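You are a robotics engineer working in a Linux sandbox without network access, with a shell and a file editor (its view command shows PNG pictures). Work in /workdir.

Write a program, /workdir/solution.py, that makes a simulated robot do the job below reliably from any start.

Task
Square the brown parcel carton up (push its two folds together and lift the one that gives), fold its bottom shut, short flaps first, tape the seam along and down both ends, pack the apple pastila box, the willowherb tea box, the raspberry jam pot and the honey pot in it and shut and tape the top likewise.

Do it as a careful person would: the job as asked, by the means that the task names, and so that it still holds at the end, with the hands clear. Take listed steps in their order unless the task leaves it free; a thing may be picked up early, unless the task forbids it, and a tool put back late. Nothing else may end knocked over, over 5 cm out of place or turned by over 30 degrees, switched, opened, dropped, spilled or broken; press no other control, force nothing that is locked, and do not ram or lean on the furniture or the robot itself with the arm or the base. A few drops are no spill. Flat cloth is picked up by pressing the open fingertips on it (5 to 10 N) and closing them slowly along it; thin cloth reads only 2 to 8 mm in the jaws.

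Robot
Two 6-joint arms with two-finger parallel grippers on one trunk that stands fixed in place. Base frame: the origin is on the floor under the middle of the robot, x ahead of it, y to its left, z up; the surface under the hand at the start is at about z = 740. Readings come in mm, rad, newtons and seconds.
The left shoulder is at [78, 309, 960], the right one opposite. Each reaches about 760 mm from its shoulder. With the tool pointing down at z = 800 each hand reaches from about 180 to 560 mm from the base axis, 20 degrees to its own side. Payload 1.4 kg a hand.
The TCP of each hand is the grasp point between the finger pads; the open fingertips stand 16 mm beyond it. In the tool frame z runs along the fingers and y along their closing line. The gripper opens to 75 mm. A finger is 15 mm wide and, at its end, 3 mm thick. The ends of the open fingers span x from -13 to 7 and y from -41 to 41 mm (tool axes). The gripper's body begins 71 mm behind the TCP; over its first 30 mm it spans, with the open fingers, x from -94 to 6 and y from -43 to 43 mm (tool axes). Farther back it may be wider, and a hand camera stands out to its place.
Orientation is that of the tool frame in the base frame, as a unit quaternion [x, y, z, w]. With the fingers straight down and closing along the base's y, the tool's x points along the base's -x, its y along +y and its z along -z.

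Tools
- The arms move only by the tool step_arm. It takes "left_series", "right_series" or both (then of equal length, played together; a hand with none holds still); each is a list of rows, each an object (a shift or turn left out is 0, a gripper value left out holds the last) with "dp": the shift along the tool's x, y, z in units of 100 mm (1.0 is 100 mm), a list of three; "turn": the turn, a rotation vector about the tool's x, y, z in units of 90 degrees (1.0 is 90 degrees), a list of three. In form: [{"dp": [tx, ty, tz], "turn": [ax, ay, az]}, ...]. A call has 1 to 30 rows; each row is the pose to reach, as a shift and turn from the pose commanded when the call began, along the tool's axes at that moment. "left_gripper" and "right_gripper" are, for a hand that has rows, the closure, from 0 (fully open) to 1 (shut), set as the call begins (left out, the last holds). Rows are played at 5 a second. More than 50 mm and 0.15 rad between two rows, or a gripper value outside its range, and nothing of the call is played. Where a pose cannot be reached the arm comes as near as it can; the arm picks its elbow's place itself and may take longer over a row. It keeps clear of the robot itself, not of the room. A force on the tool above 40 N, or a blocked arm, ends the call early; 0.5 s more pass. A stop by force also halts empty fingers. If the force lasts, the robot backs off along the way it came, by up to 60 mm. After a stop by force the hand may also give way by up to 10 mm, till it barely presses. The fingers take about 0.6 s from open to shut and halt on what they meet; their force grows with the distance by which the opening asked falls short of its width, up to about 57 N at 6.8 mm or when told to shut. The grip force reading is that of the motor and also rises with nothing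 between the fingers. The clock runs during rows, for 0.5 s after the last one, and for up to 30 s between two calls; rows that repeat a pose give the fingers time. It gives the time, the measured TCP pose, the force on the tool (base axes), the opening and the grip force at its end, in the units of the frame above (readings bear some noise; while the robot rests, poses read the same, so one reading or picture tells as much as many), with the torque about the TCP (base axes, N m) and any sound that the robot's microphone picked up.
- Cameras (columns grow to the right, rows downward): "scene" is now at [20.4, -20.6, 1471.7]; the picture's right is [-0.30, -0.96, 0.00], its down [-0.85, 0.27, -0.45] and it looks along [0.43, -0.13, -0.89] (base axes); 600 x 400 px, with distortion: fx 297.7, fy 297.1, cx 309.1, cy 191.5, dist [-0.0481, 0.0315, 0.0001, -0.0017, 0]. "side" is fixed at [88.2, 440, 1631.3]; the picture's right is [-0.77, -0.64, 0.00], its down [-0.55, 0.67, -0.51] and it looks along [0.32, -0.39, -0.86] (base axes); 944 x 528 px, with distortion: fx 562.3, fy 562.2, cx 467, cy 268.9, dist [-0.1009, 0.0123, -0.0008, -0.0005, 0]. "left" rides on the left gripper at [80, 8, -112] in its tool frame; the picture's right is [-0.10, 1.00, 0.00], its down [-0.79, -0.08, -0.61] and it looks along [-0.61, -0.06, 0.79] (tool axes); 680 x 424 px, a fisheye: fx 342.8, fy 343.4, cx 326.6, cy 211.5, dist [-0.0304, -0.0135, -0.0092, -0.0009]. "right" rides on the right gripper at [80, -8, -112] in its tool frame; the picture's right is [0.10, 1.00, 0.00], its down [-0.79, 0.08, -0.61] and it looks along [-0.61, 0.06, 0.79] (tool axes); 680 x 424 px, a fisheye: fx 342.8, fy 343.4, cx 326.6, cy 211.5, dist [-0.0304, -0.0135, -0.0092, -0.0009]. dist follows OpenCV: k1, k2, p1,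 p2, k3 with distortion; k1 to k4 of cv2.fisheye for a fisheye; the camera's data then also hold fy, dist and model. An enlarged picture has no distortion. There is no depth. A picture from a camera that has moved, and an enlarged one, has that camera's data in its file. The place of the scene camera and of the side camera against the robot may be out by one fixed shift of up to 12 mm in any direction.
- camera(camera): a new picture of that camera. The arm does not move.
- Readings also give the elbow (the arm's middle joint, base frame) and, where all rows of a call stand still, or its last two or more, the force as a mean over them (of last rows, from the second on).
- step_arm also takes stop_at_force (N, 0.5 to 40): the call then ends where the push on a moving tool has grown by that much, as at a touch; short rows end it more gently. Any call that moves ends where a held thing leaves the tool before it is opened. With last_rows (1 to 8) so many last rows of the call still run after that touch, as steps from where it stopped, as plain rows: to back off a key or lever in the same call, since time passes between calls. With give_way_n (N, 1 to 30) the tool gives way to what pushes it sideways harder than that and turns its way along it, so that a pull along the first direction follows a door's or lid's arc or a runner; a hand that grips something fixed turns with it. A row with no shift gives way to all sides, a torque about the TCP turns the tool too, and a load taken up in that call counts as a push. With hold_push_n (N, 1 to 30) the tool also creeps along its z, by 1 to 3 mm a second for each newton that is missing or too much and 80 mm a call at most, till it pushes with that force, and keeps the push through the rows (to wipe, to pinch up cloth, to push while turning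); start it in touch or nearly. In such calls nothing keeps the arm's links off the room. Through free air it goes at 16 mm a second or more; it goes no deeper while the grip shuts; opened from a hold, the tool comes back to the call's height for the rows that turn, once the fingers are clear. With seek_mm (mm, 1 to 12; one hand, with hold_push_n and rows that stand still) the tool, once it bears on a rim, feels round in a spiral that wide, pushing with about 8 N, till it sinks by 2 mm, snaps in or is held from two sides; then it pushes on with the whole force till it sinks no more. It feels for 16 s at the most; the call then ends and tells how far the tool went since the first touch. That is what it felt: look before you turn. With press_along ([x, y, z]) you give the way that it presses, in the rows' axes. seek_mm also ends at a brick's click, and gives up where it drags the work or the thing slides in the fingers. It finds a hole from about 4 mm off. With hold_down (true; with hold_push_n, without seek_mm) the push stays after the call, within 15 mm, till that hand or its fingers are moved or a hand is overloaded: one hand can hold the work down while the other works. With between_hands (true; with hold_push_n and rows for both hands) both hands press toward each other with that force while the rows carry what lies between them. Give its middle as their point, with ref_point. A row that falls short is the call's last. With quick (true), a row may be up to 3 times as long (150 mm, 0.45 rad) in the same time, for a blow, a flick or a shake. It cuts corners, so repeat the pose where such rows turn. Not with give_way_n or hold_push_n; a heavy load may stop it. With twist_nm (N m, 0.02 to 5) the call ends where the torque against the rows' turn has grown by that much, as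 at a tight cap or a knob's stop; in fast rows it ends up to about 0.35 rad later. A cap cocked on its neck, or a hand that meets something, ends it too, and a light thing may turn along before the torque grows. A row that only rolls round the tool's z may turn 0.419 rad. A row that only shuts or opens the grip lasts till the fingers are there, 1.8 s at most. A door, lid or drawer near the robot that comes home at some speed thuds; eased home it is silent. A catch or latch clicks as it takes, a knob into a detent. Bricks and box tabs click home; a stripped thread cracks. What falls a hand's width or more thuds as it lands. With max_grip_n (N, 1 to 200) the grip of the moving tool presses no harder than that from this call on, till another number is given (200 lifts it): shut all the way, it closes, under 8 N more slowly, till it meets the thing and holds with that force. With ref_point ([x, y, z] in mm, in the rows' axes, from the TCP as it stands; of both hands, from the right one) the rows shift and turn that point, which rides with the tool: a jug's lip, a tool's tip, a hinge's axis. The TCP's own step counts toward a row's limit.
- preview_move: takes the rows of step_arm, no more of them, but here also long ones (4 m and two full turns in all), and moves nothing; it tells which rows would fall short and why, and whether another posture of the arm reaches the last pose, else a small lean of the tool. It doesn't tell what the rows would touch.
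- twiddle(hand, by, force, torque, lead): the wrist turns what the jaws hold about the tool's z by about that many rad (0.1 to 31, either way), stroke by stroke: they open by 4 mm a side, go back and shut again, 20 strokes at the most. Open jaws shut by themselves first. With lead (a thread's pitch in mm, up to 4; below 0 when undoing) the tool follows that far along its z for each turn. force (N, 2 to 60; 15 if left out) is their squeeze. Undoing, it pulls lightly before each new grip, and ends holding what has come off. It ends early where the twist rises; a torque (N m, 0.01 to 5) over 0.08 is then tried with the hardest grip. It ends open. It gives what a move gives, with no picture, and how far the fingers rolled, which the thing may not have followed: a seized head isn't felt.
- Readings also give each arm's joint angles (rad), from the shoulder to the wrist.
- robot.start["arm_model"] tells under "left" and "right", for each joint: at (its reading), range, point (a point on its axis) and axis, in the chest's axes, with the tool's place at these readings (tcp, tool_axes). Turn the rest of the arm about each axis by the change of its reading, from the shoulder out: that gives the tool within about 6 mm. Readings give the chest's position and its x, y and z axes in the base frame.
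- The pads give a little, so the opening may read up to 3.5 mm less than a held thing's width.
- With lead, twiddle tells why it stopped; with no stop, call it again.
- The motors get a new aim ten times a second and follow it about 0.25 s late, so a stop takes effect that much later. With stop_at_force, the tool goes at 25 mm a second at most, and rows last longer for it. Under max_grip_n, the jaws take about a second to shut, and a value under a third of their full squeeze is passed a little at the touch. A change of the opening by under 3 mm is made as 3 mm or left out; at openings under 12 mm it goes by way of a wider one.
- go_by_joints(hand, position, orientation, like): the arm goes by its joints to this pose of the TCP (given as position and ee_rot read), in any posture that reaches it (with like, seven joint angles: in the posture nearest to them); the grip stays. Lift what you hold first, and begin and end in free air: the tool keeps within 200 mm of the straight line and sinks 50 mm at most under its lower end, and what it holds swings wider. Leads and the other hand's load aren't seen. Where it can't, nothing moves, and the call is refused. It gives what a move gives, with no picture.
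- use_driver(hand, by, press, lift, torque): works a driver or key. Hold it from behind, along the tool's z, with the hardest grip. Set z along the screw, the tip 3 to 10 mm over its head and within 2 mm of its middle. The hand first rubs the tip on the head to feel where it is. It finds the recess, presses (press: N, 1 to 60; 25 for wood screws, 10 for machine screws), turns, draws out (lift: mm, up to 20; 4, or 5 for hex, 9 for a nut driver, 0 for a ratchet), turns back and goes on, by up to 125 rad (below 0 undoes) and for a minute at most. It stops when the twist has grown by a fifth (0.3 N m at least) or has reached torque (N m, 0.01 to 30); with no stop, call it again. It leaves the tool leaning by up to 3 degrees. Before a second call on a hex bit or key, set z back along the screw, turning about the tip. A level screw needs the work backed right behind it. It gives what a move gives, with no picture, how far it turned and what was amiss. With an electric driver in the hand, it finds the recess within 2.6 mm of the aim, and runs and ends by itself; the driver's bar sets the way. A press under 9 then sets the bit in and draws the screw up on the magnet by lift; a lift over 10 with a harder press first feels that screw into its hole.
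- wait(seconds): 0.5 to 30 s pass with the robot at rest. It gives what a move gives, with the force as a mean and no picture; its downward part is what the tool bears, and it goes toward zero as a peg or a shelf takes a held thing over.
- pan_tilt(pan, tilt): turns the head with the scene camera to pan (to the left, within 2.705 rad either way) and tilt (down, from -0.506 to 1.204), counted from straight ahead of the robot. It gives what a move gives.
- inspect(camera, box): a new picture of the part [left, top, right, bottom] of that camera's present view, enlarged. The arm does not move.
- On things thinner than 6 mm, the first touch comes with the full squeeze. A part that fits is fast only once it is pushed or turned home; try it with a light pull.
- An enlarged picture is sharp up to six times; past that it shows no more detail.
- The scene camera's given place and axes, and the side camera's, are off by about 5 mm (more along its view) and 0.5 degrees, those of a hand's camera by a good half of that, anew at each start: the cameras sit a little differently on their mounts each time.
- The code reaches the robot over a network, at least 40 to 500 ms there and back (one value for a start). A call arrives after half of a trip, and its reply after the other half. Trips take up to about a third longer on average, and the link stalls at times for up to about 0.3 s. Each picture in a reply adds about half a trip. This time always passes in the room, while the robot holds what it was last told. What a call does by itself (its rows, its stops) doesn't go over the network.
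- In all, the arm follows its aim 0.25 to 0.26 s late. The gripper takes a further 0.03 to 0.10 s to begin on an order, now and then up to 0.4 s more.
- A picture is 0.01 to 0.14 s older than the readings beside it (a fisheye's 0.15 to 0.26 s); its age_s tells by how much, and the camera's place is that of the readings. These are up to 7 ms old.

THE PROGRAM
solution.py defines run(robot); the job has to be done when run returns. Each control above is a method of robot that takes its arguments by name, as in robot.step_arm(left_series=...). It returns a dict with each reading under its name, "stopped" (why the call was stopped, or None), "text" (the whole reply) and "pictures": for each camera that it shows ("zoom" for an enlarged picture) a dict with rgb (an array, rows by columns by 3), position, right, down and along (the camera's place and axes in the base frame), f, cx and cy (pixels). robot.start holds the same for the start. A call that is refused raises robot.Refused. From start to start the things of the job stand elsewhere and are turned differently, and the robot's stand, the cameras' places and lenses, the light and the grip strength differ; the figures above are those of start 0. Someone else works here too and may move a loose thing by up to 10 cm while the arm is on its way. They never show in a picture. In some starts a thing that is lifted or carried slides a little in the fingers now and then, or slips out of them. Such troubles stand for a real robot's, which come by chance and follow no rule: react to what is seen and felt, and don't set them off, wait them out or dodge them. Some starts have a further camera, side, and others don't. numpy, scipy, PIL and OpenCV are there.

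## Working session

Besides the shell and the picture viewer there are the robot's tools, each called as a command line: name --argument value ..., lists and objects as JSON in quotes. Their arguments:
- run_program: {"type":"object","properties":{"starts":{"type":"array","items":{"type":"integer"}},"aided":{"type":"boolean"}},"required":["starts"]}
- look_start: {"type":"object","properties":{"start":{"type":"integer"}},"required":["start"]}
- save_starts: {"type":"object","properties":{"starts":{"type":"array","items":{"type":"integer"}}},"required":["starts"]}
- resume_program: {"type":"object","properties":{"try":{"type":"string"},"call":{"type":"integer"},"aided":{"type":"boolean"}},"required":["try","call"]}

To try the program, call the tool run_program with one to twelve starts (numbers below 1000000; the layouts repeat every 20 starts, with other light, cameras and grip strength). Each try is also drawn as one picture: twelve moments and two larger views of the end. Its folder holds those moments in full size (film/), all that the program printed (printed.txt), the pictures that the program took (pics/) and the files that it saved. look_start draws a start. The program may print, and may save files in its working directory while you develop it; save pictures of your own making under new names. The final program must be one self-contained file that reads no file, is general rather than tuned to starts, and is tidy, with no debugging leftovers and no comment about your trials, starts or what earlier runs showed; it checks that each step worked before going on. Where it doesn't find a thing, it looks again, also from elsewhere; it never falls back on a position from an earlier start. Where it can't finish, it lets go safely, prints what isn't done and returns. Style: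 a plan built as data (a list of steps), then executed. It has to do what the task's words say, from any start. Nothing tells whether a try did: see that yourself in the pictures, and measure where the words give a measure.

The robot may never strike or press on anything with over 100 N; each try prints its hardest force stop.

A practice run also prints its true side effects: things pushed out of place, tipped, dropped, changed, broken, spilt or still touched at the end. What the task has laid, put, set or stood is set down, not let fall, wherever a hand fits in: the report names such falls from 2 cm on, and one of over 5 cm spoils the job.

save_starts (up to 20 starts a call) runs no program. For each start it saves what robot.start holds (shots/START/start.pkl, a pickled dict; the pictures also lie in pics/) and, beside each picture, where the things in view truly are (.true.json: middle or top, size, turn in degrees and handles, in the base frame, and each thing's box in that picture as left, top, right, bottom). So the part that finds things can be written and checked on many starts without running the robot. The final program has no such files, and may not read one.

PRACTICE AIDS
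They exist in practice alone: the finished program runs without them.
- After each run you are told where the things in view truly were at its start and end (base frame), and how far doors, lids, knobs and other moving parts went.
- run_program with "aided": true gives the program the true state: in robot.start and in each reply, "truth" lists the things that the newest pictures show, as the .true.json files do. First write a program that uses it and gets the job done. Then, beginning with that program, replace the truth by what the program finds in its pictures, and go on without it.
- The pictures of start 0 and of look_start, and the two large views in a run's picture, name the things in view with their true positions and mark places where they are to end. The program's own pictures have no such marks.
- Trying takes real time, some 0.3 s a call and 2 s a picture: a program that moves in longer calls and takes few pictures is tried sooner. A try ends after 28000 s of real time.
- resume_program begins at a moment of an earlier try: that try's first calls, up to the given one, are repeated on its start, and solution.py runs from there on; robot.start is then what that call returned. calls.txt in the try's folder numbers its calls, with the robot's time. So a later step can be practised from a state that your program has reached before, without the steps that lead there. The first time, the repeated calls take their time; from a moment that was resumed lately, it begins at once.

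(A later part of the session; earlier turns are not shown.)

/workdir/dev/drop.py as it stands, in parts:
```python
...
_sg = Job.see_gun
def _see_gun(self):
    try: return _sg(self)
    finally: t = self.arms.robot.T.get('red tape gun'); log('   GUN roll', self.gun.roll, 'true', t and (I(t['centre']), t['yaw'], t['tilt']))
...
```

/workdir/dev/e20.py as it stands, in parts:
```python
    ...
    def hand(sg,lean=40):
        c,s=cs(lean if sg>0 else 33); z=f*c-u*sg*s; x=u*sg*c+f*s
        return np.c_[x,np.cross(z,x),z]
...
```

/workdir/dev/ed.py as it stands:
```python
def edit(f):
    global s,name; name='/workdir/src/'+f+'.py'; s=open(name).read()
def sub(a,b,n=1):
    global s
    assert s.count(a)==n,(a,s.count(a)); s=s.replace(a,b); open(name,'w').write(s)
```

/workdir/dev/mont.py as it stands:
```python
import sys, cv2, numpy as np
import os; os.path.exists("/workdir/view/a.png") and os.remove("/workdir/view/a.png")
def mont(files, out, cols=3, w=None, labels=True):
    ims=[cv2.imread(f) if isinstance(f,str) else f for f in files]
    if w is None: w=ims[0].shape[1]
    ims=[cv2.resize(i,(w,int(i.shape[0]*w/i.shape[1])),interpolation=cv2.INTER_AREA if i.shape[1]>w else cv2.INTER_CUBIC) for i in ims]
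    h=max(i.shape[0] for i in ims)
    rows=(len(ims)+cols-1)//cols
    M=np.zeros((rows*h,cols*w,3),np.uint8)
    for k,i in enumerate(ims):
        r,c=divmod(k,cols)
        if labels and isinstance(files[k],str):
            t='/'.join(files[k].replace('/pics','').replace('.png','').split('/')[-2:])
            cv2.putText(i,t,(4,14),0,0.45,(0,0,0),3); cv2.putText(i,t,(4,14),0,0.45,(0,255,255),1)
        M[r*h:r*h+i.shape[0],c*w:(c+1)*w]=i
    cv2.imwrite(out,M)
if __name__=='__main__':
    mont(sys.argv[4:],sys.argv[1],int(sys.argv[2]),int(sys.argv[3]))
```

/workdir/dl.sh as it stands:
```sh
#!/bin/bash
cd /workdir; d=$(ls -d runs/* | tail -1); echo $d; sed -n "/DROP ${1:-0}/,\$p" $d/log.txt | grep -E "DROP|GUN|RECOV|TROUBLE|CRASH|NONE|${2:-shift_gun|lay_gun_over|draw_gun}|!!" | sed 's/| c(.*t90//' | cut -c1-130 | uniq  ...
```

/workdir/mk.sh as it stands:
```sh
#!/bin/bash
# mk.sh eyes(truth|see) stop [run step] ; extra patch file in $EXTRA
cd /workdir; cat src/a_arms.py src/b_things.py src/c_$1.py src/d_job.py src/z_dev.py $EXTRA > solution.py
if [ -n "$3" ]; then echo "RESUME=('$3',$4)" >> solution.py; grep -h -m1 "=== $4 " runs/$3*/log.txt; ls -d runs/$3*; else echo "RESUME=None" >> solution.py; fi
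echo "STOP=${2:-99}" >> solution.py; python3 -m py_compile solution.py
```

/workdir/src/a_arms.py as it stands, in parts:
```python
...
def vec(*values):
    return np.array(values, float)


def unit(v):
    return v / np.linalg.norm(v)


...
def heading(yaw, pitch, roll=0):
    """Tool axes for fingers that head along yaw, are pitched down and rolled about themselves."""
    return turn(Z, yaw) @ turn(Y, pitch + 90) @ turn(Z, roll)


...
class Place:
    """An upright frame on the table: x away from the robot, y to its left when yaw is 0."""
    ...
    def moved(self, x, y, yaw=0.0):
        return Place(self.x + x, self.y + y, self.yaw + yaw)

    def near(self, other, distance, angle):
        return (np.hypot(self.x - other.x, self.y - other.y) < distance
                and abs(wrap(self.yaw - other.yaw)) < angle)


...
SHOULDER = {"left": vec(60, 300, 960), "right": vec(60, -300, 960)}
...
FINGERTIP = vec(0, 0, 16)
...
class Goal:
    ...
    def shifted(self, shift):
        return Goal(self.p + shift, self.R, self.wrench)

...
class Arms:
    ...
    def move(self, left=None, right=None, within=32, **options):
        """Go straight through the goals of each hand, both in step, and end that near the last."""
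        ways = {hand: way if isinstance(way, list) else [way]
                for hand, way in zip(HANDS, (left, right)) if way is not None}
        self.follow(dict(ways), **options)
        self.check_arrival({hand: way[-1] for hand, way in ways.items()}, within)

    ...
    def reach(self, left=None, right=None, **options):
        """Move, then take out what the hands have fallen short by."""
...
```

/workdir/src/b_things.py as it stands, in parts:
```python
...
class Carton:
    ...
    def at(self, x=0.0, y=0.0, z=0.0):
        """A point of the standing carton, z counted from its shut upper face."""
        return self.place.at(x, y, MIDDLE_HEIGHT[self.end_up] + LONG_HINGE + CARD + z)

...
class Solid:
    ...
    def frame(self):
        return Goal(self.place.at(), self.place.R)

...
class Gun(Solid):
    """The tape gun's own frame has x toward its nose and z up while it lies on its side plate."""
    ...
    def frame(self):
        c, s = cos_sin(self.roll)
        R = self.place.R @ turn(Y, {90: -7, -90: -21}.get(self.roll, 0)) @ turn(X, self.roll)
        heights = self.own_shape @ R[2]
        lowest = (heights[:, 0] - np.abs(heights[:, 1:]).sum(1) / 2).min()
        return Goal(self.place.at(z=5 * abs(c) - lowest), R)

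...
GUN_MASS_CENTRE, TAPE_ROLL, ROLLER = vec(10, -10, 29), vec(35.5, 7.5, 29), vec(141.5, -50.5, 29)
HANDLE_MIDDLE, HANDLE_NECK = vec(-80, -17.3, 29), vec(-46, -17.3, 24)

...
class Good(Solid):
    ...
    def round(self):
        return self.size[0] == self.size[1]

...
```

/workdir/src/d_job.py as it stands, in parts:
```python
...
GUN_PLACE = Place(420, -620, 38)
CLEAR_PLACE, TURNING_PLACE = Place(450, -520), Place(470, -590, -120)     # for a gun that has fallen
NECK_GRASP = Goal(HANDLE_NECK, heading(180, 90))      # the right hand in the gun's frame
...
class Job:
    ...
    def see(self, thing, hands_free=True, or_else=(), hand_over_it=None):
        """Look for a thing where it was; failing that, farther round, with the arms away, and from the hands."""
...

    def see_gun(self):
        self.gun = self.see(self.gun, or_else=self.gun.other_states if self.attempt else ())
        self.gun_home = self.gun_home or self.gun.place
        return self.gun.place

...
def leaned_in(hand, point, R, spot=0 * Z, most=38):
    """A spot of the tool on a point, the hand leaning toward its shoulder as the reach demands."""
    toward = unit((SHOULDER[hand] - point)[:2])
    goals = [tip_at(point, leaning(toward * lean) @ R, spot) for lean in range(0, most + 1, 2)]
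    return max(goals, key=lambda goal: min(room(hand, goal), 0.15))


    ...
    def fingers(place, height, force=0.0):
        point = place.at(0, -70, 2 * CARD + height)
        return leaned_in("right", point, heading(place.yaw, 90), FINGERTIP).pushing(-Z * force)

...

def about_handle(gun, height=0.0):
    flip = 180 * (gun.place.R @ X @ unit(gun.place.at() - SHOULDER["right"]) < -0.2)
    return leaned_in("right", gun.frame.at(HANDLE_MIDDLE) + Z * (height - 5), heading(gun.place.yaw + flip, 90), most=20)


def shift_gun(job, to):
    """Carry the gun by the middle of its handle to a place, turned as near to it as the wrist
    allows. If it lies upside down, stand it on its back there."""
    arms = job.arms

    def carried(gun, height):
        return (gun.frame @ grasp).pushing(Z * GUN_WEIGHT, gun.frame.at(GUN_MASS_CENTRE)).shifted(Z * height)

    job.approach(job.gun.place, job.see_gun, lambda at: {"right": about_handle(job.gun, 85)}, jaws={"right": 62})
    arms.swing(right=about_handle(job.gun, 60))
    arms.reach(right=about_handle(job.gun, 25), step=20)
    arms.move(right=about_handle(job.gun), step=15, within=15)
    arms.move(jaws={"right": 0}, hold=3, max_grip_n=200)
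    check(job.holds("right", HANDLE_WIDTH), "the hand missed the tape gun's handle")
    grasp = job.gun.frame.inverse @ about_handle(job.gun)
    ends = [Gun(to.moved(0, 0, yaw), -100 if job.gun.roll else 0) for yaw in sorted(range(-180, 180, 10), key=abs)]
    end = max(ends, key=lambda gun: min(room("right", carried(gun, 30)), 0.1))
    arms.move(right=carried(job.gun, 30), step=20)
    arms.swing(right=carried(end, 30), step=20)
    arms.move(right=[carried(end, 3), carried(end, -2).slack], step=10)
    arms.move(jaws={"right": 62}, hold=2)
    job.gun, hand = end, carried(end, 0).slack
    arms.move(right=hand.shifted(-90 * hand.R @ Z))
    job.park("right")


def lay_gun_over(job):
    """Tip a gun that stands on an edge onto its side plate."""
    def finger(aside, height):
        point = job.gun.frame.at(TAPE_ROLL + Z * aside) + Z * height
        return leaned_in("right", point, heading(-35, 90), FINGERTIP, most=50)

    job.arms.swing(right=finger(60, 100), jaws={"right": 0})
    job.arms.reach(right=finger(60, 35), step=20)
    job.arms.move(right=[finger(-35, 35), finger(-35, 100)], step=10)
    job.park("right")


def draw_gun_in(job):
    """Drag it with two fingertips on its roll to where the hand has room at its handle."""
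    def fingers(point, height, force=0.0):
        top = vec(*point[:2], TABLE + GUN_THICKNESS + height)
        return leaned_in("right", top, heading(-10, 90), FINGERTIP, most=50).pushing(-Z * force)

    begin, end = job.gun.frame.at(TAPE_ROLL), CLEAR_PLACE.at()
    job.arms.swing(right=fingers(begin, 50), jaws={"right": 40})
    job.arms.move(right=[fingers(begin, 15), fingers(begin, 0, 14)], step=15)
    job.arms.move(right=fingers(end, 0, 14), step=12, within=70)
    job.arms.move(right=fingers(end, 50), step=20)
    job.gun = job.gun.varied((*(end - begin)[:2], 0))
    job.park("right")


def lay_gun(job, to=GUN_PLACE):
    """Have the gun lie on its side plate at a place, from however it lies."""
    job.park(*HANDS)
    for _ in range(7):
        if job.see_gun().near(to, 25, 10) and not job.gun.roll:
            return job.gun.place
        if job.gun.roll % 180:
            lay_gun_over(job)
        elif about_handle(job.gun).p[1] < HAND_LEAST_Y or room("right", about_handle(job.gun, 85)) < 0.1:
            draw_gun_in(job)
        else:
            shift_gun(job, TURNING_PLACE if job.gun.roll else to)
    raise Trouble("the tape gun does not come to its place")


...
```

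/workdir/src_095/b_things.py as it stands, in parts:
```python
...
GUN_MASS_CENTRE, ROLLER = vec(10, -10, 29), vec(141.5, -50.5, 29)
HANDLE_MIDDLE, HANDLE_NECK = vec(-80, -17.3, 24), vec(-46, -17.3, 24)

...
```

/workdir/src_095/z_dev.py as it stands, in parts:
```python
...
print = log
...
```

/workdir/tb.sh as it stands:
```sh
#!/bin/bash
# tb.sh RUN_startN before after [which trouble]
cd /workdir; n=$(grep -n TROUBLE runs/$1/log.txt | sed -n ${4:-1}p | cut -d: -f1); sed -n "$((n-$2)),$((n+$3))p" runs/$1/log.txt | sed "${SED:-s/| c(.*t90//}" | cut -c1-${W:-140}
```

```bash
cd /workdir && ./dl.sh
```

```text
runs/099_start34
DROP 0 0.41 (365,-656,767) 95.0 176
   GUN roll 180 true ('(365,-656,767)', 95.0, 176)
[182] draw_gun_in:1326 R(361,-623,846) e(-1,0,2) F(-3,3,-1) o40  fb38 rb85
[183] draw_gun_in:1327 R(361,-620,796) e(-1,2,2) F(0,1,16) o40  rb85
[184] draw_gun_in:1328 R(430,-542,798) e(-20,-22,4) F(-3,-4,15) o40  rb85
[185] draw_gun_in:1329 R(448,-521,840) e(-2,-1,-4) F(-2,1,0) o40  bb36 fb38 rb85
   GUN roll 180 true ('(432,-580,767)', 95.0, 176)
[190] shift_gun:1290 R(416,-665,810) e(2,-1,2) F(-1,2,-1) o62  rb85
[191] shift_gun:1291 R(416,-664,775) e(2,-1,2) F(-2,4,0) o62  rb85
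[192] shift_gun:1291 R(417,-666,775) e(3,-2,2) F(0,1,0) o62  rb85
[193] shift_gun:1292 R(414,-663,748) e(1,1,0) F(1,-2,0) o62  rb85
[194] shift_gun:1293 R(415,-663,748) e(1,0,0) F(1,-1,2) o22  rb85
[195] shift_gun:1298 R(412,-659,771) e(-2,4,-7) F(1,0,-6) o22  rb85
[196] shift_gun:1299 R(558,-547,854) e(2,-2,5) F(2,-1,-5) o22  rb85
[197] shift_gun:1300 R(552,-543,804) e(-4,3,-13) F(-1,1,0) o22  rb85
[198] shift_gun:1301 R(553,-543,807) e(-3,2,-10) F(-2,0,0) o62  rb85
[199] shift_gun:1303 R(474,-510,838) e(-2,0,-4) F(1,0,-1) o62  bb36 rb85
   GUN roll -90 true ('(397,-605,789)', -129.0, 90)
[202] lay_gun_over:1313 R(414,-675,899) e(0,-3,3) F(-4,4,-2) o0  rb85
[203] lay_gun_over:1314 R(415,-674,833) e(1,-1,3) F(-4,4,-2) o0  rb85
[204] lay_gun_over:1314 R(415,-674,832) e(2,-2,2) F(2,-2,1) o0  rb85
[205] lay_gun_over:1315 R(339,-612,889) e(-1,2,-6) F(-1,0,-2) o0  fb38 rb85
   GUN roll 0 true ('(316,-524,769)', -130.0, 0)
   GUN roll 90 true ('(316,-524,769)', -130.0, 0)
[210] shift_gun:1290 R(352,-458,798) e(-1,0,0) F(2,0,1) o62  bb36 fb38 lb86 rb85
[211] shift_gun:1291 R(352,-459,765) e(0,0,1) F(0,0,2) o62  bb36 fb38 lb86 rb85
[212] shift_gun:1292 R(351,-457,742) e(-1,1,3) F(-1,-1,6) o62  bb36 fb38 lb86 rb85
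[213] shift_gun:1293 R(351,-456,742) e(-2,3,3) F(0,0,4) o22  bb36 fb38 lb86 rb85
[214] shift_gun:1298 R(349,-456,768) e(-4,3,-1) F(0,0,-5) o22  bb36 fb38 lb86 rb85
   !! reach right (605,-700,890) q(-39,93,55,-92,91,62) -0.09
[215] shift_gun:1299 R(644,-675,769) e(169,-58,-144) F(4,-3,4) o22  stopped in row 27 (right hand): the force on the tool passed i
TROUBLE a move was stopped (stopped in row 27 (right hand): the force on the tool passed its limit at 41 N (the readings are from 
TROUBLE a move was stopped (stopped in row 13 (right hand): the held thing left the tool; the commanded pose is now the measured o
   GUN roll 0 true ('(432,-616,769)', -91.0, 0)
[229] shift_gun:1290 R(408,-541,807) e(-1,-1,-1) F(3,-1,0) o62  rb85
[230] shift_gun:1291 R(409,-540,774) e(-1,-1,1) F(0,0,0) o62  rb85
[231] shift_gun:1292 R(409,-539,748) e(-1,0,0) F(-2,1,1) o62  rb85
[232] shift_gun:1293 R(409,-540,747) e(0,0,-1) F(0,-1,2) o22  rb85
[233] shift_gun:1298 R(405,-536,771) e(-4,3,-7) F(0,0,-6) o22  rb85
[234] shift_gun:1299 R(368,-684,782) e(0,-2,4) F(1,-1,-3) o22 
[235] shift_gun:1300 R(367,-685,748) e(-1,-2,2) F(-2,1,0) o22 
[236] shift_gun:1301 R(367,-685,749) e(-1,-2,3) F(0,0,0) o62 
[237] shift_gun:1303 R(366,-683,835) e(-2,0,-3) F(-2,2,0) o62  rb85
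   GUN roll 0 true ('(422,-624,769)', 39.0, 0)
RECOVERED
   GUN roll 0 true ('(422,-624,769)', 39.0, 0)
DROP 1 0.12 (472,-658,769) 103.0 0
   GUN roll 0 true ('(472,-658,769)', 103.0, 0)
[262] draw_gun_in:1326 R(448,-624,847) e(-1,1,3) F(-5,3,0) o40  bb36 rb85
[263] draw_gun_in:1327 R(445,-621,795) e(-4,4,1) F(2,-2,18) o40  rb85
[264] draw_gun_in:1328 R(453,-544,795) e(3,-24,1) F(2,-6,13) o39  rb85
[265] draw_gun_in:1329 R(446,-520,836) e(-4,0,-8) F(0,0,-1) o40  bb36 fb38 rb85
   GUN roll 0 true ('(478,-574,769)', 102.0, 0)
[268] draw_gun_in:1326 R(455,-540,845) e(0,0,1) F(-5,3,0) o40  bb36 rb85
[269] draw_gun_in:1327 R(453,-538,792) e(-3,3,-2) F(-2,2,13) o40  rb85
[270] draw_gun_in:1328 R(454,-535,794) e(4,-15,0) F(2,-4,14) o40  rb85
[271] draw_gun_in:1329 R(446,-519,837) e(-4,1,-7) F(0,0,-2) o40  bb36 fb38 rb85
   GUN roll 0 true ('(477,-568,769)', 101.0, 0)
[274] draw_gun_in:1326 R(455,-534,845) e(-1,0,1) F(-4,4,-2) o40  bb36 rb85
[275] draw_gun_in:1327 R(456,-532,792) e(0,3,-2) F(-1,1,17) o40  rb85
[276] draw_gun_in:1328 R(456,-530,794) e(6,-10,0) F(2,-4,14) o40  rb85
[277] draw_gun_in:1329 R(448,-518,839) e(-2,2,-5) F(-1,1,-1) o40  bb36 fb38 rb85
   GUN roll 0 true ('(477,-565,769)', 101.0, 0)
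[280] draw_gun_in:1326 R(455,-531,845) e(0,0,1) F(-5,3,0) o40  bb36 rb85
[281] draw_gun_in:1327 R(455,-530,793) e(-1,2,-1) F(2,0,15) o40  rb85
[282] draw_gun_in:1328 R(456,-528,794) e(6,-8,0) F(3,-4,14) o40  rb85
[283] draw_gun_in:1329 R(447,-519,838) e(-3,1,-6) F(-2,1,-1) o40  bb36 fb38 rb85
   GUN roll 0 true ('(477,-565,769)', 101.0, 0)
[286] draw_gun_in:1326 R(455,-531,844) e(0,0,0) F(-5,3,-1) o40  bb36 rb85
[287] draw_gun_in:1327 R(456,-528,796) e(0,3,2) F(3,-1,2) o40  rb85 stopped in row 6 (right hand): the force on the tool passed it
```

```bash
cd /workdir && python3 - <<'E'
exec(open('/workdir/dev/ed.py').read())
edit('d_job')
sub('''    def see_gun(self):
        self.gun = self.see(self.gun, or_else=self.gun.other_states if self.attempt else ())''','''    def see_gun(self, or_else=()):
        self.gun = self.see(self.gun, or_else=or_else)''')
sub('''        if job.see_gun().near(to, 25, 10) and not job.gun.roll:
            return job.gun.place''','''        place = job.see_gun(job.gun.other_states if job.attempt else ())
        if place.near(to, 25, 10) and not job.gun.roll:
            return place''')
sub('''    ends = [Gun(to.moved(0, 0, yaw), -100 if job.gun.roll else 0) for yaw in sorted(range(-180, 180, 10), key=abs)]''','''    ends = [Gun(to.moved(0, 0, yaw), job.gun.roll) for yaw in sorted(range(-180, 180, 10), key=abs)]''')
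sub('''    arms.move(right=[carried(end, 3), carried(end, -2).slack], step=10)
    arms.move(jaws={"right": 62}, hold=2)
    job.gun, hand = end, carried(end, 0).slack
    arms.move(right=hand.shifted(-90 * hand.R @ Z))''','''    if end.roll and end.place.near(to, 1, 25):
        end = replace(end, roll=-100)
        arms.move(right=carried(end, 30), step=20)
    down = carried(end, -2).slack
    arms.move(right=[carried(end, 3), down], step=10)
    arms.move(jaws={"right": 62}, hold=2)
    job.gun = end
    arms.move(right=down.shifted(-90 * down.R @ Z))''')
sub("Place(450, -520), Place(470, -590, -120)","Place(405, -495), Place(490, -590, -120)")
sub('''fingers(begin, 0, 14)], step=15)
    job.arms.move(right=fingers(end, 0, 14), step=12, within=70)''','''fingers(begin, 0, 8)], step=10)
    job.arms.move(right=fingers(end, 0, 8), step=10, within=70)''')
E
sed -i 's/^SEED, NDROP = .*/SEED, NDROP = 2, 6/' dev/drop.py; EXTRA=dev/drop.py ./mk.sh see 99 095_start34 15
```

```text
=== 15 @158 take_gun t=329 cpu=9
runs/095_start34
```

resume_program --try "095_start34" --call 158 --aided true

```text
start 34: the program ran to its end; ended at 336 s after 3 calls; force stops 0; side effects: none; picture: runs/100_start34/film.png
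truly, at the start (base frame, mm): brown parcel carton middle [421.0, -172.0, 742.0], turned -96.0 degrees; apple pastila box middle [510.0, 96.0, 765.0], turned -111.0 degrees; brown parcel carton inside top [377.0, -168.0, 813.0], turned -96.0 degrees; willowherb tea box middle [588.0, 65.0, 783.0], turned -111.0 degrees; raspberry jam pot middle [444.0, 169.0, 785.0], turned -111.0 degrees; honey pot middle [412.0, 87.0, 785.0], turned -111.0 degrees; brown parcel carton left bottom flap middle [342.0, -134.0, 748.0], turned to 0.0 degrees (shut 90.0, open 0.0); brown parcel carton front bottom flap middle [335.0, -164.0, 742.0], turned to 0.0 degrees (shut 90.0, open 0.0); brown parcel carton left wall middle [424.0, -142.0, 748.0], turned to 2.0 degrees (shut 90.0, open 0.0); brown parcel carton back bottom flap middle [322.0, -303.0, 751.0], turned to 0.0 degrees (shut 90.0, open 0.0); brown parcel carton back wall middle [408.0, -312.0, 751.0], turned to 178.0 degrees (shut 90.0, open 0.0); brown parcel carton left top flap middle [506.0, -150.0, 748.0], turned to 0.0 degrees (shut 90.0, open 0.0); brown parcel carton front top flap middle [507.0, -181.0, 742.0], turned to 0.0 degrees (shut 90.0, open 0.0); brown parcel carton right wall middle [405.0, -342.0, 744.0], turned to 2.0 degrees (shut 90.0, open 0.0); brown parcel carton back top flap middle [494.0, -320.0, 751.0], turned to 0.0 degrees (shut 90.0, open 0.0); brown parcel carton right top flap middle [487.0, -349.0, 744.0], turned to -0.0 degrees (shut 90.0, open 0.0)
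truly, at the end (base frame, mm): brown parcel carton middle [369.0, -183.0, 861.0], turned -90.0 degrees; apple pastila box middle [510.0, 96.0, 765.0], turned -111.0 degrees; brown parcel carton inside top [441.0, -183.0, 906.0], turned -90.0 degrees; willowherb tea box middle [588.0, 65.0, 783.0], turned -111.0 degrees; raspberry jam pot middle [444.0, 169.0, 785.0], turned -111.0 degrees; honey pot middle [412.0, 87.0, 785.0], turned -111.0 degrees; radio tuning knob middle [392.0, -802.0, 946.0], turned to 0.0 degrees (shut 0.0, open 270.0); red tape gun middle [427.0, -619.0, 769.0], turned 39.0 degrees; radio volume knob middle [438.0, -802.0, 946.0], turned to 0.0 degrees (shut 0.0, open 270.0); brown parcel carton right wall middle [440.0, -285.0, 861.0], turned to 89.8 degrees (shut 90.0, open 0.0); radio middle [490.0, -854.0, 986.0], turned -180.0 degrees; brown parcel carton right bottom flap middle [440.0, -249.0, 911.0], turned to 85.3 degrees (shut 90.0, open 0.0); brown parcel carton right top flap middle [440.0, -285.0, 779.0], turned to 0.0 degrees (shut 90.0, open 0.0); brown parcel carton front bottom flap middle [391.0, -183.0, 940.0], turned to 38.0 degrees (shut 90.0, open 0.0)
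truly, parts that move: brown parcel carton left bottom flap turns from 90 (shut) to 0 (open) degrees: 0 at the start, 0 to 85.5 on the way, 85.5 at the end; brown parcel carton front bottom flap turns from 90 (shut) to 0 (open) degrees: 0 at the start, 0 to 38 on the way, 38 at the end; brown parcel carton left wall turns from 90 (shut) to 0 (open) degrees: 2 at the start, 2 to 89.8 on the way, 89.8 at the end; brown parcel carton back bottom flap turns from 90 (shut) to 0 (open) degrees: 0 at the start, 0 to 36.3 on the way, 36.3 at the end; brown parcel carton back wall turns from 90 (shut) to 0 (open) degrees: 178 at the start, 90.2 to 178 on the way, 90.2 at the end; brown parcel carton left top flap turns from 90 (shut) to 0 (open) degrees: 0 at the start, 0 to 0 on the way, -0 at the end; brown parcel carton front top flap turns from 90 (shut) to 0 (open) degrees: 0 at the start, -0.5 to 0 on the way, -0.5 at the end; brown parcel carton right wall turns from 90 (shut) to 0 (open) degrees: 2 at the start, 2 to 89.8 on the way, 89.8 at the end
```

```bash
cd /workdir && ./dl.sh 0 'stopped|thud'
```

```text
runs/100_start34
```

```bash
cd /workdir && tail -3 runs/100_start34/log.txt; sed -i 's/def _see_gun(self):/def _see_gun(self, *a):/; s/return _sg(self)/return _sg(self, *a)/' dev/drop.py; EXTRA=dev/drop.py ./mk.sh see 99 095_start34 15
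```

```text
    place = job.see_gun(job.gun.other_states if job.attempt else ())
TypeError: _see_gun() takes 1 positional argument but 2 were given

=== 15 @158 take_gun t=329 cpu=9
runs/095_start34
```

resume_program --try "095_start34" --call 158 --aided true

```text
start 34: the program ran to its end; ended at 519 s after 114 calls; force stops 0; side effects: none; picture: runs/101_start34/film.png
truly, at the start (base frame, mm): brown parcel carton middle [421.0, -172.0, 742.0], turned -96.0 degrees; apple pastila box middle [510.0, 96.0, 765.0], turned -111.0 degrees; brown parcel carton inside top [377.0, -168.0, 813.0], turned -96.0 degrees; willowherb tea box middle [588.0, 65.0, 783.0], turned -111.0 degrees; raspberry jam pot middle [444.0, 169.0, 785.0], turned -111.0 degrees; honey pot middle [412.0, 87.0, 785.0], turned -111.0 degrees; brown parcel carton left bottom flap middle [342.0, -134.0, 748.0], turned to 0.0 degrees (shut 90.0, open 0.0); brown parcel carton front bottom flap middle [335.0, -164.0, 742.0], turned to 0.0 degrees (shut 90.0, open 0.0); brown parcel carton left wall middle [424.0, -142.0, 748.0], turned to 2.0 degrees (shut 90.0, open 0.0); brown parcel carton back bottom flap middle [322.0, -303.0, 751.0], turned to 0.0 degrees (shut 90.0, open 0.0); brown parcel carton back wall middle [408.0, -312.0, 751.0], turned to 178.0 degrees (shut 90.0, open 0.0); brown parcel carton left top flap middle [506.0, -150.0, 748.0], turned to 0.0 degrees (shut 90.0, open 0.0); brown parcel carton front top flap middle [507.0, -181.0, 742.0], turned to 0.0 degrees (shut 90.0, open 0.0); brown parcel carton right wall middle [405.0, -342.0, 744.0], turned to 2.0 degrees (shut 90.0, open 0.0); brown parcel carton back top flap middle [494.0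, -320.0, 751.0], turned to 0.0 degrees (shut 90.0, open 0.0); brown parcel carton right top flap middle [487.0, -349.0, 744.0], turned to -0.0 degrees (shut 90.0, open 0.0)
truly, at the end (base frame, mm): brown parcel carton middle [369.0, -183.0, 861.0], turned -90.0 degrees; apple pastila box middle [510.0, 96.0, 765.0], turned -111.0 degrees; brown parcel carton inside top [441.0, -183.0, 906.0], turned -90.0 degrees; willowherb tea box middle [588.0, 65.0, 783.0], turned -111.0 degrees; raspberry jam pot middle [444.0, 169.0, 785.0], turned -111.0 degrees; honey pot middle [412.0, 87.0, 785.0], turned -111.0 degrees; radio tuning knob middle [392.0, -802.0, 946.0], turned to 0.0 degrees (shut 0.0, open 270.0); radio volume knob middle [438.0, -802.0, 946.0], turned to 0.0 degrees (shut 0.0, open 270.0); red tape gun middle [503.0, -592.0, 767.0], turned -92.0 degrees; brown parcel carton right wall middle [440.0, -285.0, 861.0], turned to 89.8 degrees (shut 90.0, open 0.0); radio middle [490.0, -854.0, 986.0], turned -180.0 degrees; brown parcel carton right bottom flap middle [440.0, -249.0, 911.0], turned to 85.3 degrees (shut 90.0, open 0.0); brown parcel carton right top flap middle [440.0, -285.0, 779.0], turned to 0.0 degrees (shut 90.0, open 0.0); brown parcel carton front bottom flap middle [391.0, -183.0, 940.0], turned to 38.0 degrees (shut 90.0, open 0.0)
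truly, parts that move: brown parcel carton left bottom flap turns from 90 (shut) to 0 (open) degrees: 0 at the start, 0 to 85.5 on the way, 85.5 at the end; brown parcel carton front bottom flap turns from 90 (shut) to 0 (open) degrees: 0 at the start, 0 to 38 on the way, 38 at the end; brown parcel carton left wall turns from 90 (shut) to 0 (open) degrees: 2 at the start, 2 to 89.8 on the way, 89.8 at the end; brown parcel carton back bottom flap turns from 90 (shut) to 0 (open) degrees: 0 at the start, 0 to 36.3 on the way, 36.3 at the end; brown parcel carton back wall turns from 90 (shut) to 0 (open) degrees: 178 at the start, 90.2 to 178 on the way, 90.2 at the end; brown parcel carton left top flap turns from 90 (shut) to 0 (open) degrees: 0 at the start, 0 to 0 on the way, -0 at the end; brown parcel carton front top flap turns from 90 (shut) to 0 (open) degrees: 0 at the start, -0.5 to 0 on the way, -0.5 at the end; brown parcel carton right wall turns from 90 (shut) to 0 (open) degrees: 2 at the start, 2 to 89.8 on the way, 89.8 at the end
```

```bash
cd /workdir && ./dl.sh 0 'stopped|thud'
```

```text
runs/101_start34
DROP 0 0.21 (368,-652,768) 116.0 174
   GUN roll 0.0 true ('(368,-653,767)', 116.0, 175)
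   GUN roll 180 true ('(414,-573,768)', 116.0, 174)
   GUN roll 180 true ('(414,-573,767)', 115.0, 176)
   GUN roll 180 true ('(490,-589,767)', 31.0, 175)
[202] . see tape gun NONE 0.6/0.45 0.6/0.45
[203] . see tape gun NONE 0.6/0.46 0.6/0.35
   GUN roll 180 true ('(487,-586,768)', 30.0, 174)
   !! reach right (507,-510,852) q(-30,66,32,82,90,60) -0.02
   GUN roll 180 true ('(497,-593,767)', -89.0, 176)
   !! reach right (507,-510,852) q(-30,66,32,82,90,60) -0.02
   GUN roll 180 true ('(499,-594,767)', -90.0, 176)
   GUN roll 180 true ('(500,-593,767)', -90.0, 176)
TROUBLE the hand missed the tape gun's handle
   GUN roll 180 true ('(502,-592,767)', -91.0, 176)
TROUBLE the hand missed the tape gun's handle
   GUN roll 180 true ('(503,-592,767)', -92.0, 176)
TROUBLE the hand missed the tape gun's handle
```

```bash
cd /workdir && sed -n '/DROP 0/,/TROUBLE/p' runs/101_start34/log.txt | sed 's/| c(.*t90.*//' | cut -c1-110 | (head -3; echo ...; tail -14); python3 dev/mont.py view/a.png 2 500 runs/101_start34/v181_zoom.png runs/101_start34/v202_zoom.png
```

```text
DROP 0 0.21 (368,-652,768) 116.0 174
[180] . see carton (438,-181,0) err(-3,2,0) k88 f(85,86,37,35) 1.0/0.86 1.0/0.44 1.0/0.44 1.0/0.48
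[181] . see tape gun (360,-643,99) err(-8,10,-17) 1.0/0.05 1.0/0.48 1.0/0.05 1.0/0.48
...
```

View /workdir/view/a.png

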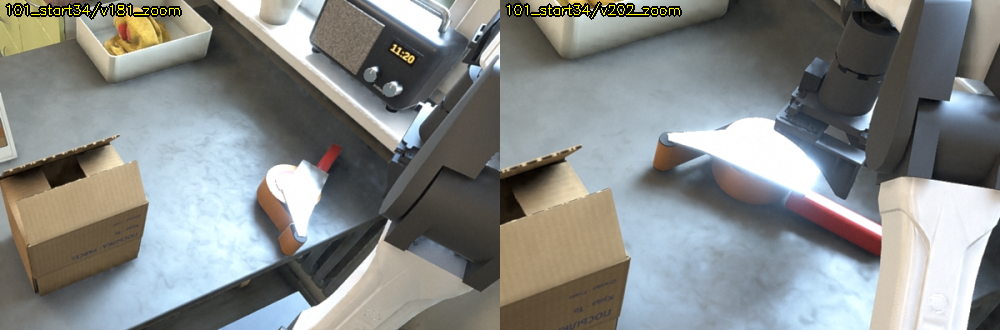

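```bash
cd /workdir && SED='s/| c(.*t90.*//' ./tb.sh 101_start34 11 0; grep -E "see tape|GUN" runs/101_start34/log.txt | tail -22 | cut -c1-90
```

```text
[229] park:931 R(191,-574,973) e(0,-2,-2) F(1,-1,1) o62 
[230] . see tape gun (490,-594,-88) err(-9,0,2) 1.0/0.75 1.0/0.75 1.0/0.46 1.0/0.47
   GUN roll 180 true ('(499,-594,767)', -90.0, 176)
[231] approach:937 R(504,-515,834) e(-1,-1,1) F(-5,3,-2) o62 
[232] . see tape gun (490,-592,-88) err(-10,1,2) 0.4/0.90
   GUN roll 180 true ('(500,-593,767)', -90.0, 176)
[233] shift_gun:1290 R(507,-513,809) e(1,-2,1) F(-6,2,0) o62 
[234] shift_gun:1291 R(508,-513,775) e(3,-2,2) F(-5,2,0) o62 
[235] shift_gun:1291 R(509,-514,775) e(4,-2,2) F(1,-1,0) o62 
[236] shift_gun:1292 R(503,-510,747) e(-2,1,-1) F(-3,1,2) o62 
[237] shift_gun:1293 R(503,-510,747) e(-2,2,-1) F(0,0,3) o52 
TROUBLE the hand missed the tape gun's handle
[200] . see tape gun (482,-589,27) err(-8,0,-4) 1.0/0.53 1.0/0.54 1.0/0.32 1.0/0.33
   GUN roll 180 true ('(490,-589,767)', 31.0, 175)
[202] . see tape gun NONE 0.6/0.45 0.6/0.45
[203] . see tape gun NONE 0.6/0.46 0.6/0.35
[205] . see tape gun (480,-586,27) err(-7,0,-3) 1.0/0.55 1.0/0.55
   GUN roll 180 true ('(487,-586,768)', 30.0, 174)
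[217] . see tape gun (488,-593,-87) err(-9,0,2) 1.0/0.78 1.0/0.78 1.0/0.45 1.0/0.45
   GUN roll 180 true ('(497,-593,767)', -89.0, 176)
[219] . see tape gun (488,-592,-87) err(-9,1,2) 0.4/0.91
   GUN roll 180 true ('(497,-593,767)', -89.0, 176)
[230] . see tape gun (490,-594,-88) err(-9,0,2) 1.0/0.75 1.0/0.75 1.0/0.46 1.0/0.47
   GUN roll 180 true ('(499,-594,767)', -90.0, 176)
[232] . see tape gun (490,-592,-88) err(-10,1,2) 0.4/0.90
   GUN roll 180 true ('(500,-593,767)', -90.0, 176)
[244] . see tape gun (493,-592,-88) err(-9,0,3) 1.0/0.75 1.0/0.75 1.0/0.49 1.0/0.49
   GUN roll 180 true ('(502,-592,767)', -91.0, 176)
[246] . see tape gun (492,-592,-89) err(-10,0,2) 0.4/0.92
   GUN roll 180 true ('(502,-592,767)', -91.0, 176)
[258] . see tape gun (494,-592,-89) err(-9,0,3) 1.0/0.74 1.0/0.74 1.0/0.49 1.0/0.49
   GUN roll 180 true ('(503,-592,767)', -92.0, 176)
[260] . see tape gun (493,-592,-90) err(-10,0,2) 0.4/0.91
   GUN roll 180 true ('(503,-592,767)', -92.0, 176)
```

```bash
cd /workdir && python3 - <<'E'
exec(open('/workdir/dev/ed.py').read())
edit('d_job')
sub('''    return leaned_in("right", gun.frame.at(HANDLE_MIDDLE) + Z * (height - 5), heading(gun.place.yaw + flip, 90), most=20)''',
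'''    point = gun.frame.at(HANDLE_MIDDLE - 14 * X * bool(gun.roll)) + Z * height
    return leaned_in("right", point, heading(gun.place.yaw + flip, 90), most=20)''')
sub("end = replace(end, roll=-100)","end = Gun(end.place.moved(100, -10), -100)")
sub("Place(490, -590, -120)","Place(435, -585, -110)")
edit('b_things')
sub("vec(-80, -17.3, 29)","vec(-80, -17.3, 24)")
E
EXTRA=dev/drop.py ./mk.sh see 99 095_start34 15
```

```text
=== 15 @158 take_gun t=329 cpu=9
runs/095_start34
```

resume_program --try "095_start34" --call 158 --aided true

```text
start 34: the program ran to its end; ended at 561 s after 120 calls; force stops 0; side effects: none; picture: runs/102_start34/film.png
truly, at the start (base frame, mm): brown parcel carton middle [421.0, -172.0, 742.0], turned -96.0 degrees; apple pastila box middle [510.0, 96.0, 765.0], turned -111.0 degrees; brown parcel carton inside top [377.0, -168.0, 813.0], turned -96.0 degrees; willowherb tea box middle [588.0, 65.0, 783.0], turned -111.0 degrees; raspberry jam pot middle [444.0, 169.0, 785.0], turned -111.0 degrees; honey pot middle [412.0, 87.0, 785.0], turned -111.0 degrees; brown parcel carton left bottom flap middle [342.0, -134.0, 748.0], turned to 0.0 degrees (shut 90.0, open 0.0); brown parcel carton front bottom flap middle [335.0, -164.0, 742.0], turned to 0.0 degrees (shut 90.0, open 0.0); brown parcel carton left wall middle [424.0, -142.0, 748.0], turned to 2.0 degrees (shut 90.0, open 0.0); brown parcel carton back bottom flap middle [322.0, -303.0, 751.0], turned to 0.0 degrees (shut 90.0, open 0.0); brown parcel carton back wall middle [408.0, -312.0, 751.0], turned to 178.0 degrees (shut 90.0, open 0.0); brown parcel carton left top flap middle [506.0, -150.0, 748.0], turned to 0.0 degrees (shut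 90.0, open 0.0); brown parcel carton front top flap middle [507.0, -181.0, 742.0], turned to 0.0 degrees (shut 90.0, open 0.0); brown parcel carton right wall middle [405.0, -342.0, 744.0], turned to 2.0 degrees (shut 90.0, open 0.0); brown parcel carton back top flap middle [494.0, -320.0, 751.0], turned to 0.0 degrees (shut 90.0, open 0.0); brown parcel carton right top flap middle [487.0, -349.0, 744.0], turned to -0.0 degrees (shut 90.0, open 0.0)
truly, at the end (base frame, mm): brown parcel carton middle [369.0, -183.0, 861.0], turned -90.0 degrees; apple pastila box middle [510.0, 96.0, 765.0], turned -111.0 degrees; brown parcel carton inside top [441.0, -183.0, 906.0], turned -90.0 degrees; willowherb tea box middle [588.0, 65.0, 783.0], turned -111.0 degrees; raspberry jam pot middle [444.0, 169.0, 785.0], turned -111.0 degrees; honey pot middle [412.0, 87.0, 785.0], turned -111.0 degrees; radio tuning knob middle [392.0, -802.0, 946.0], turned to 0.0 degrees (shut 0.0, open 270.0); radio volume knob middle [438.0, -802.0, 946.0], turned to 0.0 degrees (shut 0.0, open 270.0); brown parcel carton right wall middle [440.0, -285.0, 861.0], turned to 89.8 degrees (shut 90.0, open 0.0); brown parcel carton right bottom flap middle [440.0, -249.0, 911.0], turned to 85.3 degrees (shut 90.0, open 0.0); radio middle [490.0, -854.0, 986.0], turned -180.0 degrees; brown parcel carton right top flap middle [440.0, -285.0, 779.0], turned to 0.0 degrees (shut 90.0, open 0.0); brown parcel carton front bottom flap middle [391.0, -183.0, 940.0], turned to 38.0 degrees (shut 90.0, open 0.0)
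truly, parts that move: brown parcel carton left bottom flap turns from 90 (shut) to 0 (open) degrees: 0 at the start, 0 to 85.5 on the way, 85.5 at the end; brown parcel carton front bottom flap turns from 90 (shut) to 0 (open) degrees: 0 at the start, 0 to 38 on the way, 38 at the end; brown parcel carton left wall turns from 90 (shut) to 0 (open) degrees: 2 at the start, 2 to 89.8 on the way, 89.8 at the end; brown parcel carton back bottom flap turns from 90 (shut) to 0 (open) degrees: 0 at the start, 0 to 36.3 on the way, 36.3 at the end; brown parcel carton back wall turns from 90 (shut) to 0 (open) degrees: 178 at the start, 90.2 to 178 on the way, 90.2 at the end; brown parcel carton left top flap turns from 90 (shut) to 0 (open) degrees: 0 at the start, 0 to 0 on the way, -0 at the end; brown parcel carton front top flap turns from 90 (shut) to 0 (open) degrees: 0 at the start, -0.5 to 0 on the way, -0.5 at the end; brown parcel carton right wall turns from 90 (shut) to 0 (open) degrees: 2 at the start, 2 to 89.8 on the way, 89.8 at the end
```

```bash
cd /workdir && ./dl.sh 0 'stopped|thud'
```

```text
runs/102_start34
DROP 0 0.21 (397,-528,767) 115.0 175
   GUN roll 180 true ('(397,-528,767)', 115.0, 175)
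   GUN roll 180 true ('(397,-529,767)', 114.0, 176)
   GUN roll -90 true ('(572,-569,789)', -112.0, 90)
   GUN roll 0 true ('(460,-518,769)', -126.0, 0)
   GUN roll 0 true ('(426,-620,769)', 38.0, 0)
RECOVERED
   GUN roll 0 true ('(426,-620,769)', 38.0, 0)
[228] drop_test:1834 R(481,-605,1027) e(-1,0,-5) F(1,-3,1) o60  bb36 rb85 heard: thud
DROP 1 0.65 (463,-696,789) 85.0 90
   GUN roll -90 true ('(463,-696,789)', 85.0, 90)
   GUN roll -90 true ('(513,-702,789)', 72.0, 90)
   GUN roll -90 true ('(558,-721,789)', 57.0, 90)
   !! reach right (586,-701,906) q(-37,66,32,35,94,8) -0.00
   GUN roll 0 true ('(658,-796,769)', 41.0, 0)
   !! reach right (594,-712,853) q(-35,72,32,28,95,-17) -0.01
TROUBLE the right hand is held up
   GUN roll 0 true ('(658,-796,769)', 41.0, 0)
   !! reach right (594,-713,853) q(-35,72,32,28,95,-17) -0.01
TROUBLE the right hand is held up
   GUN roll 0 true ('(658,-796,769)', 41.0, 0)
   !! reach right (594,-713,853) q(-35,72,32,28,95,-17) -0.02
TROUBLE the right hand is held up
```

```bash
cd /workdir && python3 - <<'E'
exec(open('/workdir/dev/ed.py').read())
edit('d_job')
a=s.index('def about_handle'); b=s.index('def shift_gun')
sub(s[a:b],'''def along_gun(gun):
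    """Tool axes for fingers that point down with the jaws across the gun."""
    flip = 180 * (gun.place.R @ X @ unit(gun.place.at() - SHOULDER["right"]) < -0.2)
    return heading(gun.place.yaw + flip, 90)


def about_handle(gun, height=0.0):
    point = gun.frame.at(HANDLE_MIDDLE - 14 * X * bool(gun.roll)) + Z * height
    return leaned_in("right", point, along_gun(gun), most=20)


''')
sub('''point, heading(-35, 90), FINGERTIP, most=50)''','''point, along_gun(job.gun), FINGERTIP)''')
sub('''    job.arms.reach(right=finger(60, 35), step=20)
    job.arms.move(right=[finger(-35, 35), finger(-35, 100)], step=10)''','''    job.arms.reach(right=finger(50, 30), step=20)
    job.arms.move(right=[finger(-35, 75), finger(-35, 110)], step=10)''')
E
sed -i 's/^SEED, NDROP = .*/SEED, NDROP = 4, 6/' dev/drop.py; python3 -c "
import numpy as np; r=np.random.default_rng(4); print([ (round(r.uniform(0,.8),2), r.choice([-.15,.15])) for _ in range(6)])"; EXTRA=dev/drop.py ./mk.sh see 99 095_start34 15
```

```text
[(0.75, np.float64(0.15)), (0.78, np.float64(0.15)), (0.06, np.float64(-0.15)), (0.3, np.float64(0.15)), (0.64, np.float64(0.15)), (0.7, np.float64(-0.15))]
=== 15 @158 take_gun t=329 cpu=9
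runs/095_start34
```

resume_program --try "095_start34" --call 158 --aided true

```text
start 34: the program ran to its end; ended at 809 s after 272 calls; force stops 0; side effects: none; picture: runs/103_start34/film.png
truly, at the start (base frame, mm): brown parcel carton middle [421.0, -172.0, 742.0], turned -96.0 degrees; apple pastila box middle [510.0, 96.0, 765.0], turned -111.0 degrees; brown parcel carton inside top [377.0, -168.0, 813.0], turned -96.0 degrees; willowherb tea box middle [588.0, 65.0, 783.0], turned -111.0 degrees; raspberry jam pot middle [444.0, 169.0, 785.0], turned -111.0 degrees; honey pot middle [412.0, 87.0, 785.0], turned -111.0 degrees; brown parcel carton left bottom flap middle [342.0, -134.0, 748.0], turned to 0.0 degrees (shut 90.0, open 0.0); brown parcel carton front bottom flap middle [335.0, -164.0, 742.0], turned to 0.0 degrees (shut 90.0, open 0.0); brown parcel carton left wall middle [424.0, -142.0, 748.0], turned to 2.0 degrees (shut 90.0, open 0.0); brown parcel carton back bottom flap middle [322.0, -303.0, 751.0], turned to 0.0 degrees (shut 90.0, open 0.0); brown parcel carton back wall middle [408.0, -312.0, 751.0], turned to 178.0 degrees (shut 90.0, open 0.0); brown parcel carton left top flap middle [506.0, -150.0, 748.0], turned to 0.0 degrees (shut 90.0, open 0.0); brown parcel carton front top flap middle [507.0, -181.0, 742.0], turned to 0.0 degrees (shut 90.0, open 0.0); brown parcel carton right wall middle [405.0, -342.0, 744.0], turned to 2.0 degrees (shut 90.0, open 0.0); brown parcel carton back top flap middle [494.0, -320.0, 751.0], turned to 0.0 degrees (shut 90.0, open 0.0); brown parcel carton right top flap middle [487.0, -349.0, 744.0], turned to -0.0 degrees (shut 90.0, open 0.0)
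truly, at the end (base frame, mm): brown parcel carton middle [370.0, -167.0, 861.0], turned -93.0 degrees; apple pastila box middle [510.0, 96.0, 765.0], turned -111.0 degrees; brown parcel carton inside top [441.0, -170.0, 906.0], turned -93.0 degrees; willowherb tea box middle [588.0, 65.0, 783.0], turned -111.0 degrees; raspberry jam pot middle [444.0, 169.0, 785.0], turned -111.0 degrees; honey pot middle [412.0, 87.0, 785.0], turned -111.0 degrees; radio tuning knob middle [391.0, -805.0, 946.0], turned to 0.4 degrees (shut 0.0, open 270.0); red tape gun middle [422.0, -626.0, 769.0], turned 38.0 degrees; radio volume knob middle [438.0, -804.0, 946.0], turned to 0.0 degrees (shut 0.0, open 270.0); brown parcel carton right wall middle [437.0, -272.0, 861.0], turned to 89.8 degrees (shut 90.0, open 0.0); radio middle [490.0, -855.0, 986.0], turned -179.0 degrees; brown parcel carton right bottom flap middle [439.0, -237.0, 911.0], turned to 85.3 degrees (shut 90.0, open 0.0); brown parcel carton right top flap middle [437.0, -272.0, 779.0], turned to 0.6 degrees (shut 90.0, open 0.0)
truly, parts that move: brown parcel carton left bottom flap turns from 90 (shut) to 0 (open) degrees: 0 at the start, 0 to 85.5 on the way, 85.5 at the end; brown parcel carton front bottom flap turns from 90 (shut) to 0 (open) degrees: 0 at the start, 0 to 38 on the way, 37.9 at the end; brown parcel carton left wall turns from 90 (shut) to 0 (open) degrees: 2 at the start, 2 to 89.8 on the way, 89.8 at the end; brown parcel carton back bottom flap turns from 90 (shut) to 0 (open) degrees: 0 at the start, 0 to 36.3 on the way, 36.3 at the end; brown parcel carton back wall turns from 90 (shut) to 0 (open) degrees: 178 at the start, 90.2 to 178 on the way, 90.2 at the end; brown parcel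 carton left top flap turns from 90 (shut) to 0 (open) degrees: 0 at the start, 0 to 0 on the way, -0 at the end; brown parcel carton front top flap turns from 90 (shut) to 0 (open) degrees: 0 at the start, -0.5 to 0 on the way, -0.5 at the end; brown parcel carton right wall turns from 90 (shut) to 0 (open) degrees: 2 at the start, 2 to 89.8 on the way, 89.8 at the end
```

```bash
cd /workdir && ./dl.sh 0 'stopped'
```

```text
runs/103_start34
DROP 0 0.75 (488,-712,769) 86.0 0
   GUN roll 0.0 true ('(488,-712,769)', 86.0, 0)
   GUN roll 0.0 true ('(432,-547,769)', 88.0, 0)
   GUN roll 0.0 true ('(428,-624,769)', 38.0, 0)
RECOVERED
   GUN roll 0.0 true ('(428,-624,769)', 38.0, 0)
DROP 1 0.78 (529,-684,769) 43.0 0
   GUN roll 0.0 true ('(529,-684,769)', 43.0, 0)
   GUN roll 0.0 true ('(449,-548,769)', 75.0, 0)
   GUN roll 0.0 true ('(426,-625,769)', 38.0, 0)
RECOVERED
   GUN roll 0.0 true ('(426,-625,769)', 38.0, 0)
DROP 2 0.06 (540,-571,769) 84.0 0
   GUN roll 0.0 true ('(540,-571,769)', 84.0, 0)
   GUN roll 0.0 true ('(477,-522,769)', 111.0, 0)
   GUN roll 0.0 true ('(428,-628,769)', 39.0, 0)
RECOVERED
   GUN roll 0.0 true ('(428,-628,769)', 39.0, 0)
DROP 3 0.3 (555,-727,769) 51.0 0
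   GUN roll 0.0 true ('(555,-727,769)', 51.0, 0)
   GUN roll 0.0 true ('(448,-547,769)', 83.0, 0)
   GUN roll 0.0 true ('(428,-630,769)', 38.0, 0)
RECOVERED
   GUN roll 0.0 true ('(428,-630,769)', 38.0, 0)
   !! reach right (392,-678,887) q(-54,62,32,86,90,88) -0.00
DROP 4 0.64 (482,-468,827) 68.0 90
   GUN roll 0.0 true ('(482,-468,827)', 68.0, 90)
   GUN roll 90 true ('(538,-405,827)', 164.0, 90)
   GUN roll -90 true ('(592,-417,789)', -140.0, 90)
   GUN roll 0 true ('(530,-335,769)', -160.0, 0)
[368] . see tape gun NONE 0.5/0.41 0.3/0.35
   GUN roll 0 true ('(530,-335,769)', -160.0, 0)
   !! reach right (391,-674,849) q(-48,66,31,88,105,94) -0.09
   !! reach right (372,-666,871) q(-50,62,35,87,104,85) -0.00
   GUN roll 0 true ('(428,-624,769)', 38.0, 0)
RECOVERED
   GUN roll 0 true ('(428,-624,769)', 38.0, 0)
DROP 5 0.7 (481,-746,769) 74.0 0
   GUN roll 0 true ('(481,-746,769)', 74.0, 0)
   GUN roll 0 true ('(423,-548,769)', 77.0, 0)
TROUBLE the right hand is held up
   GUN roll 0 true ('(422,-626,769)', 38.0, 0)
RECOVERED
```

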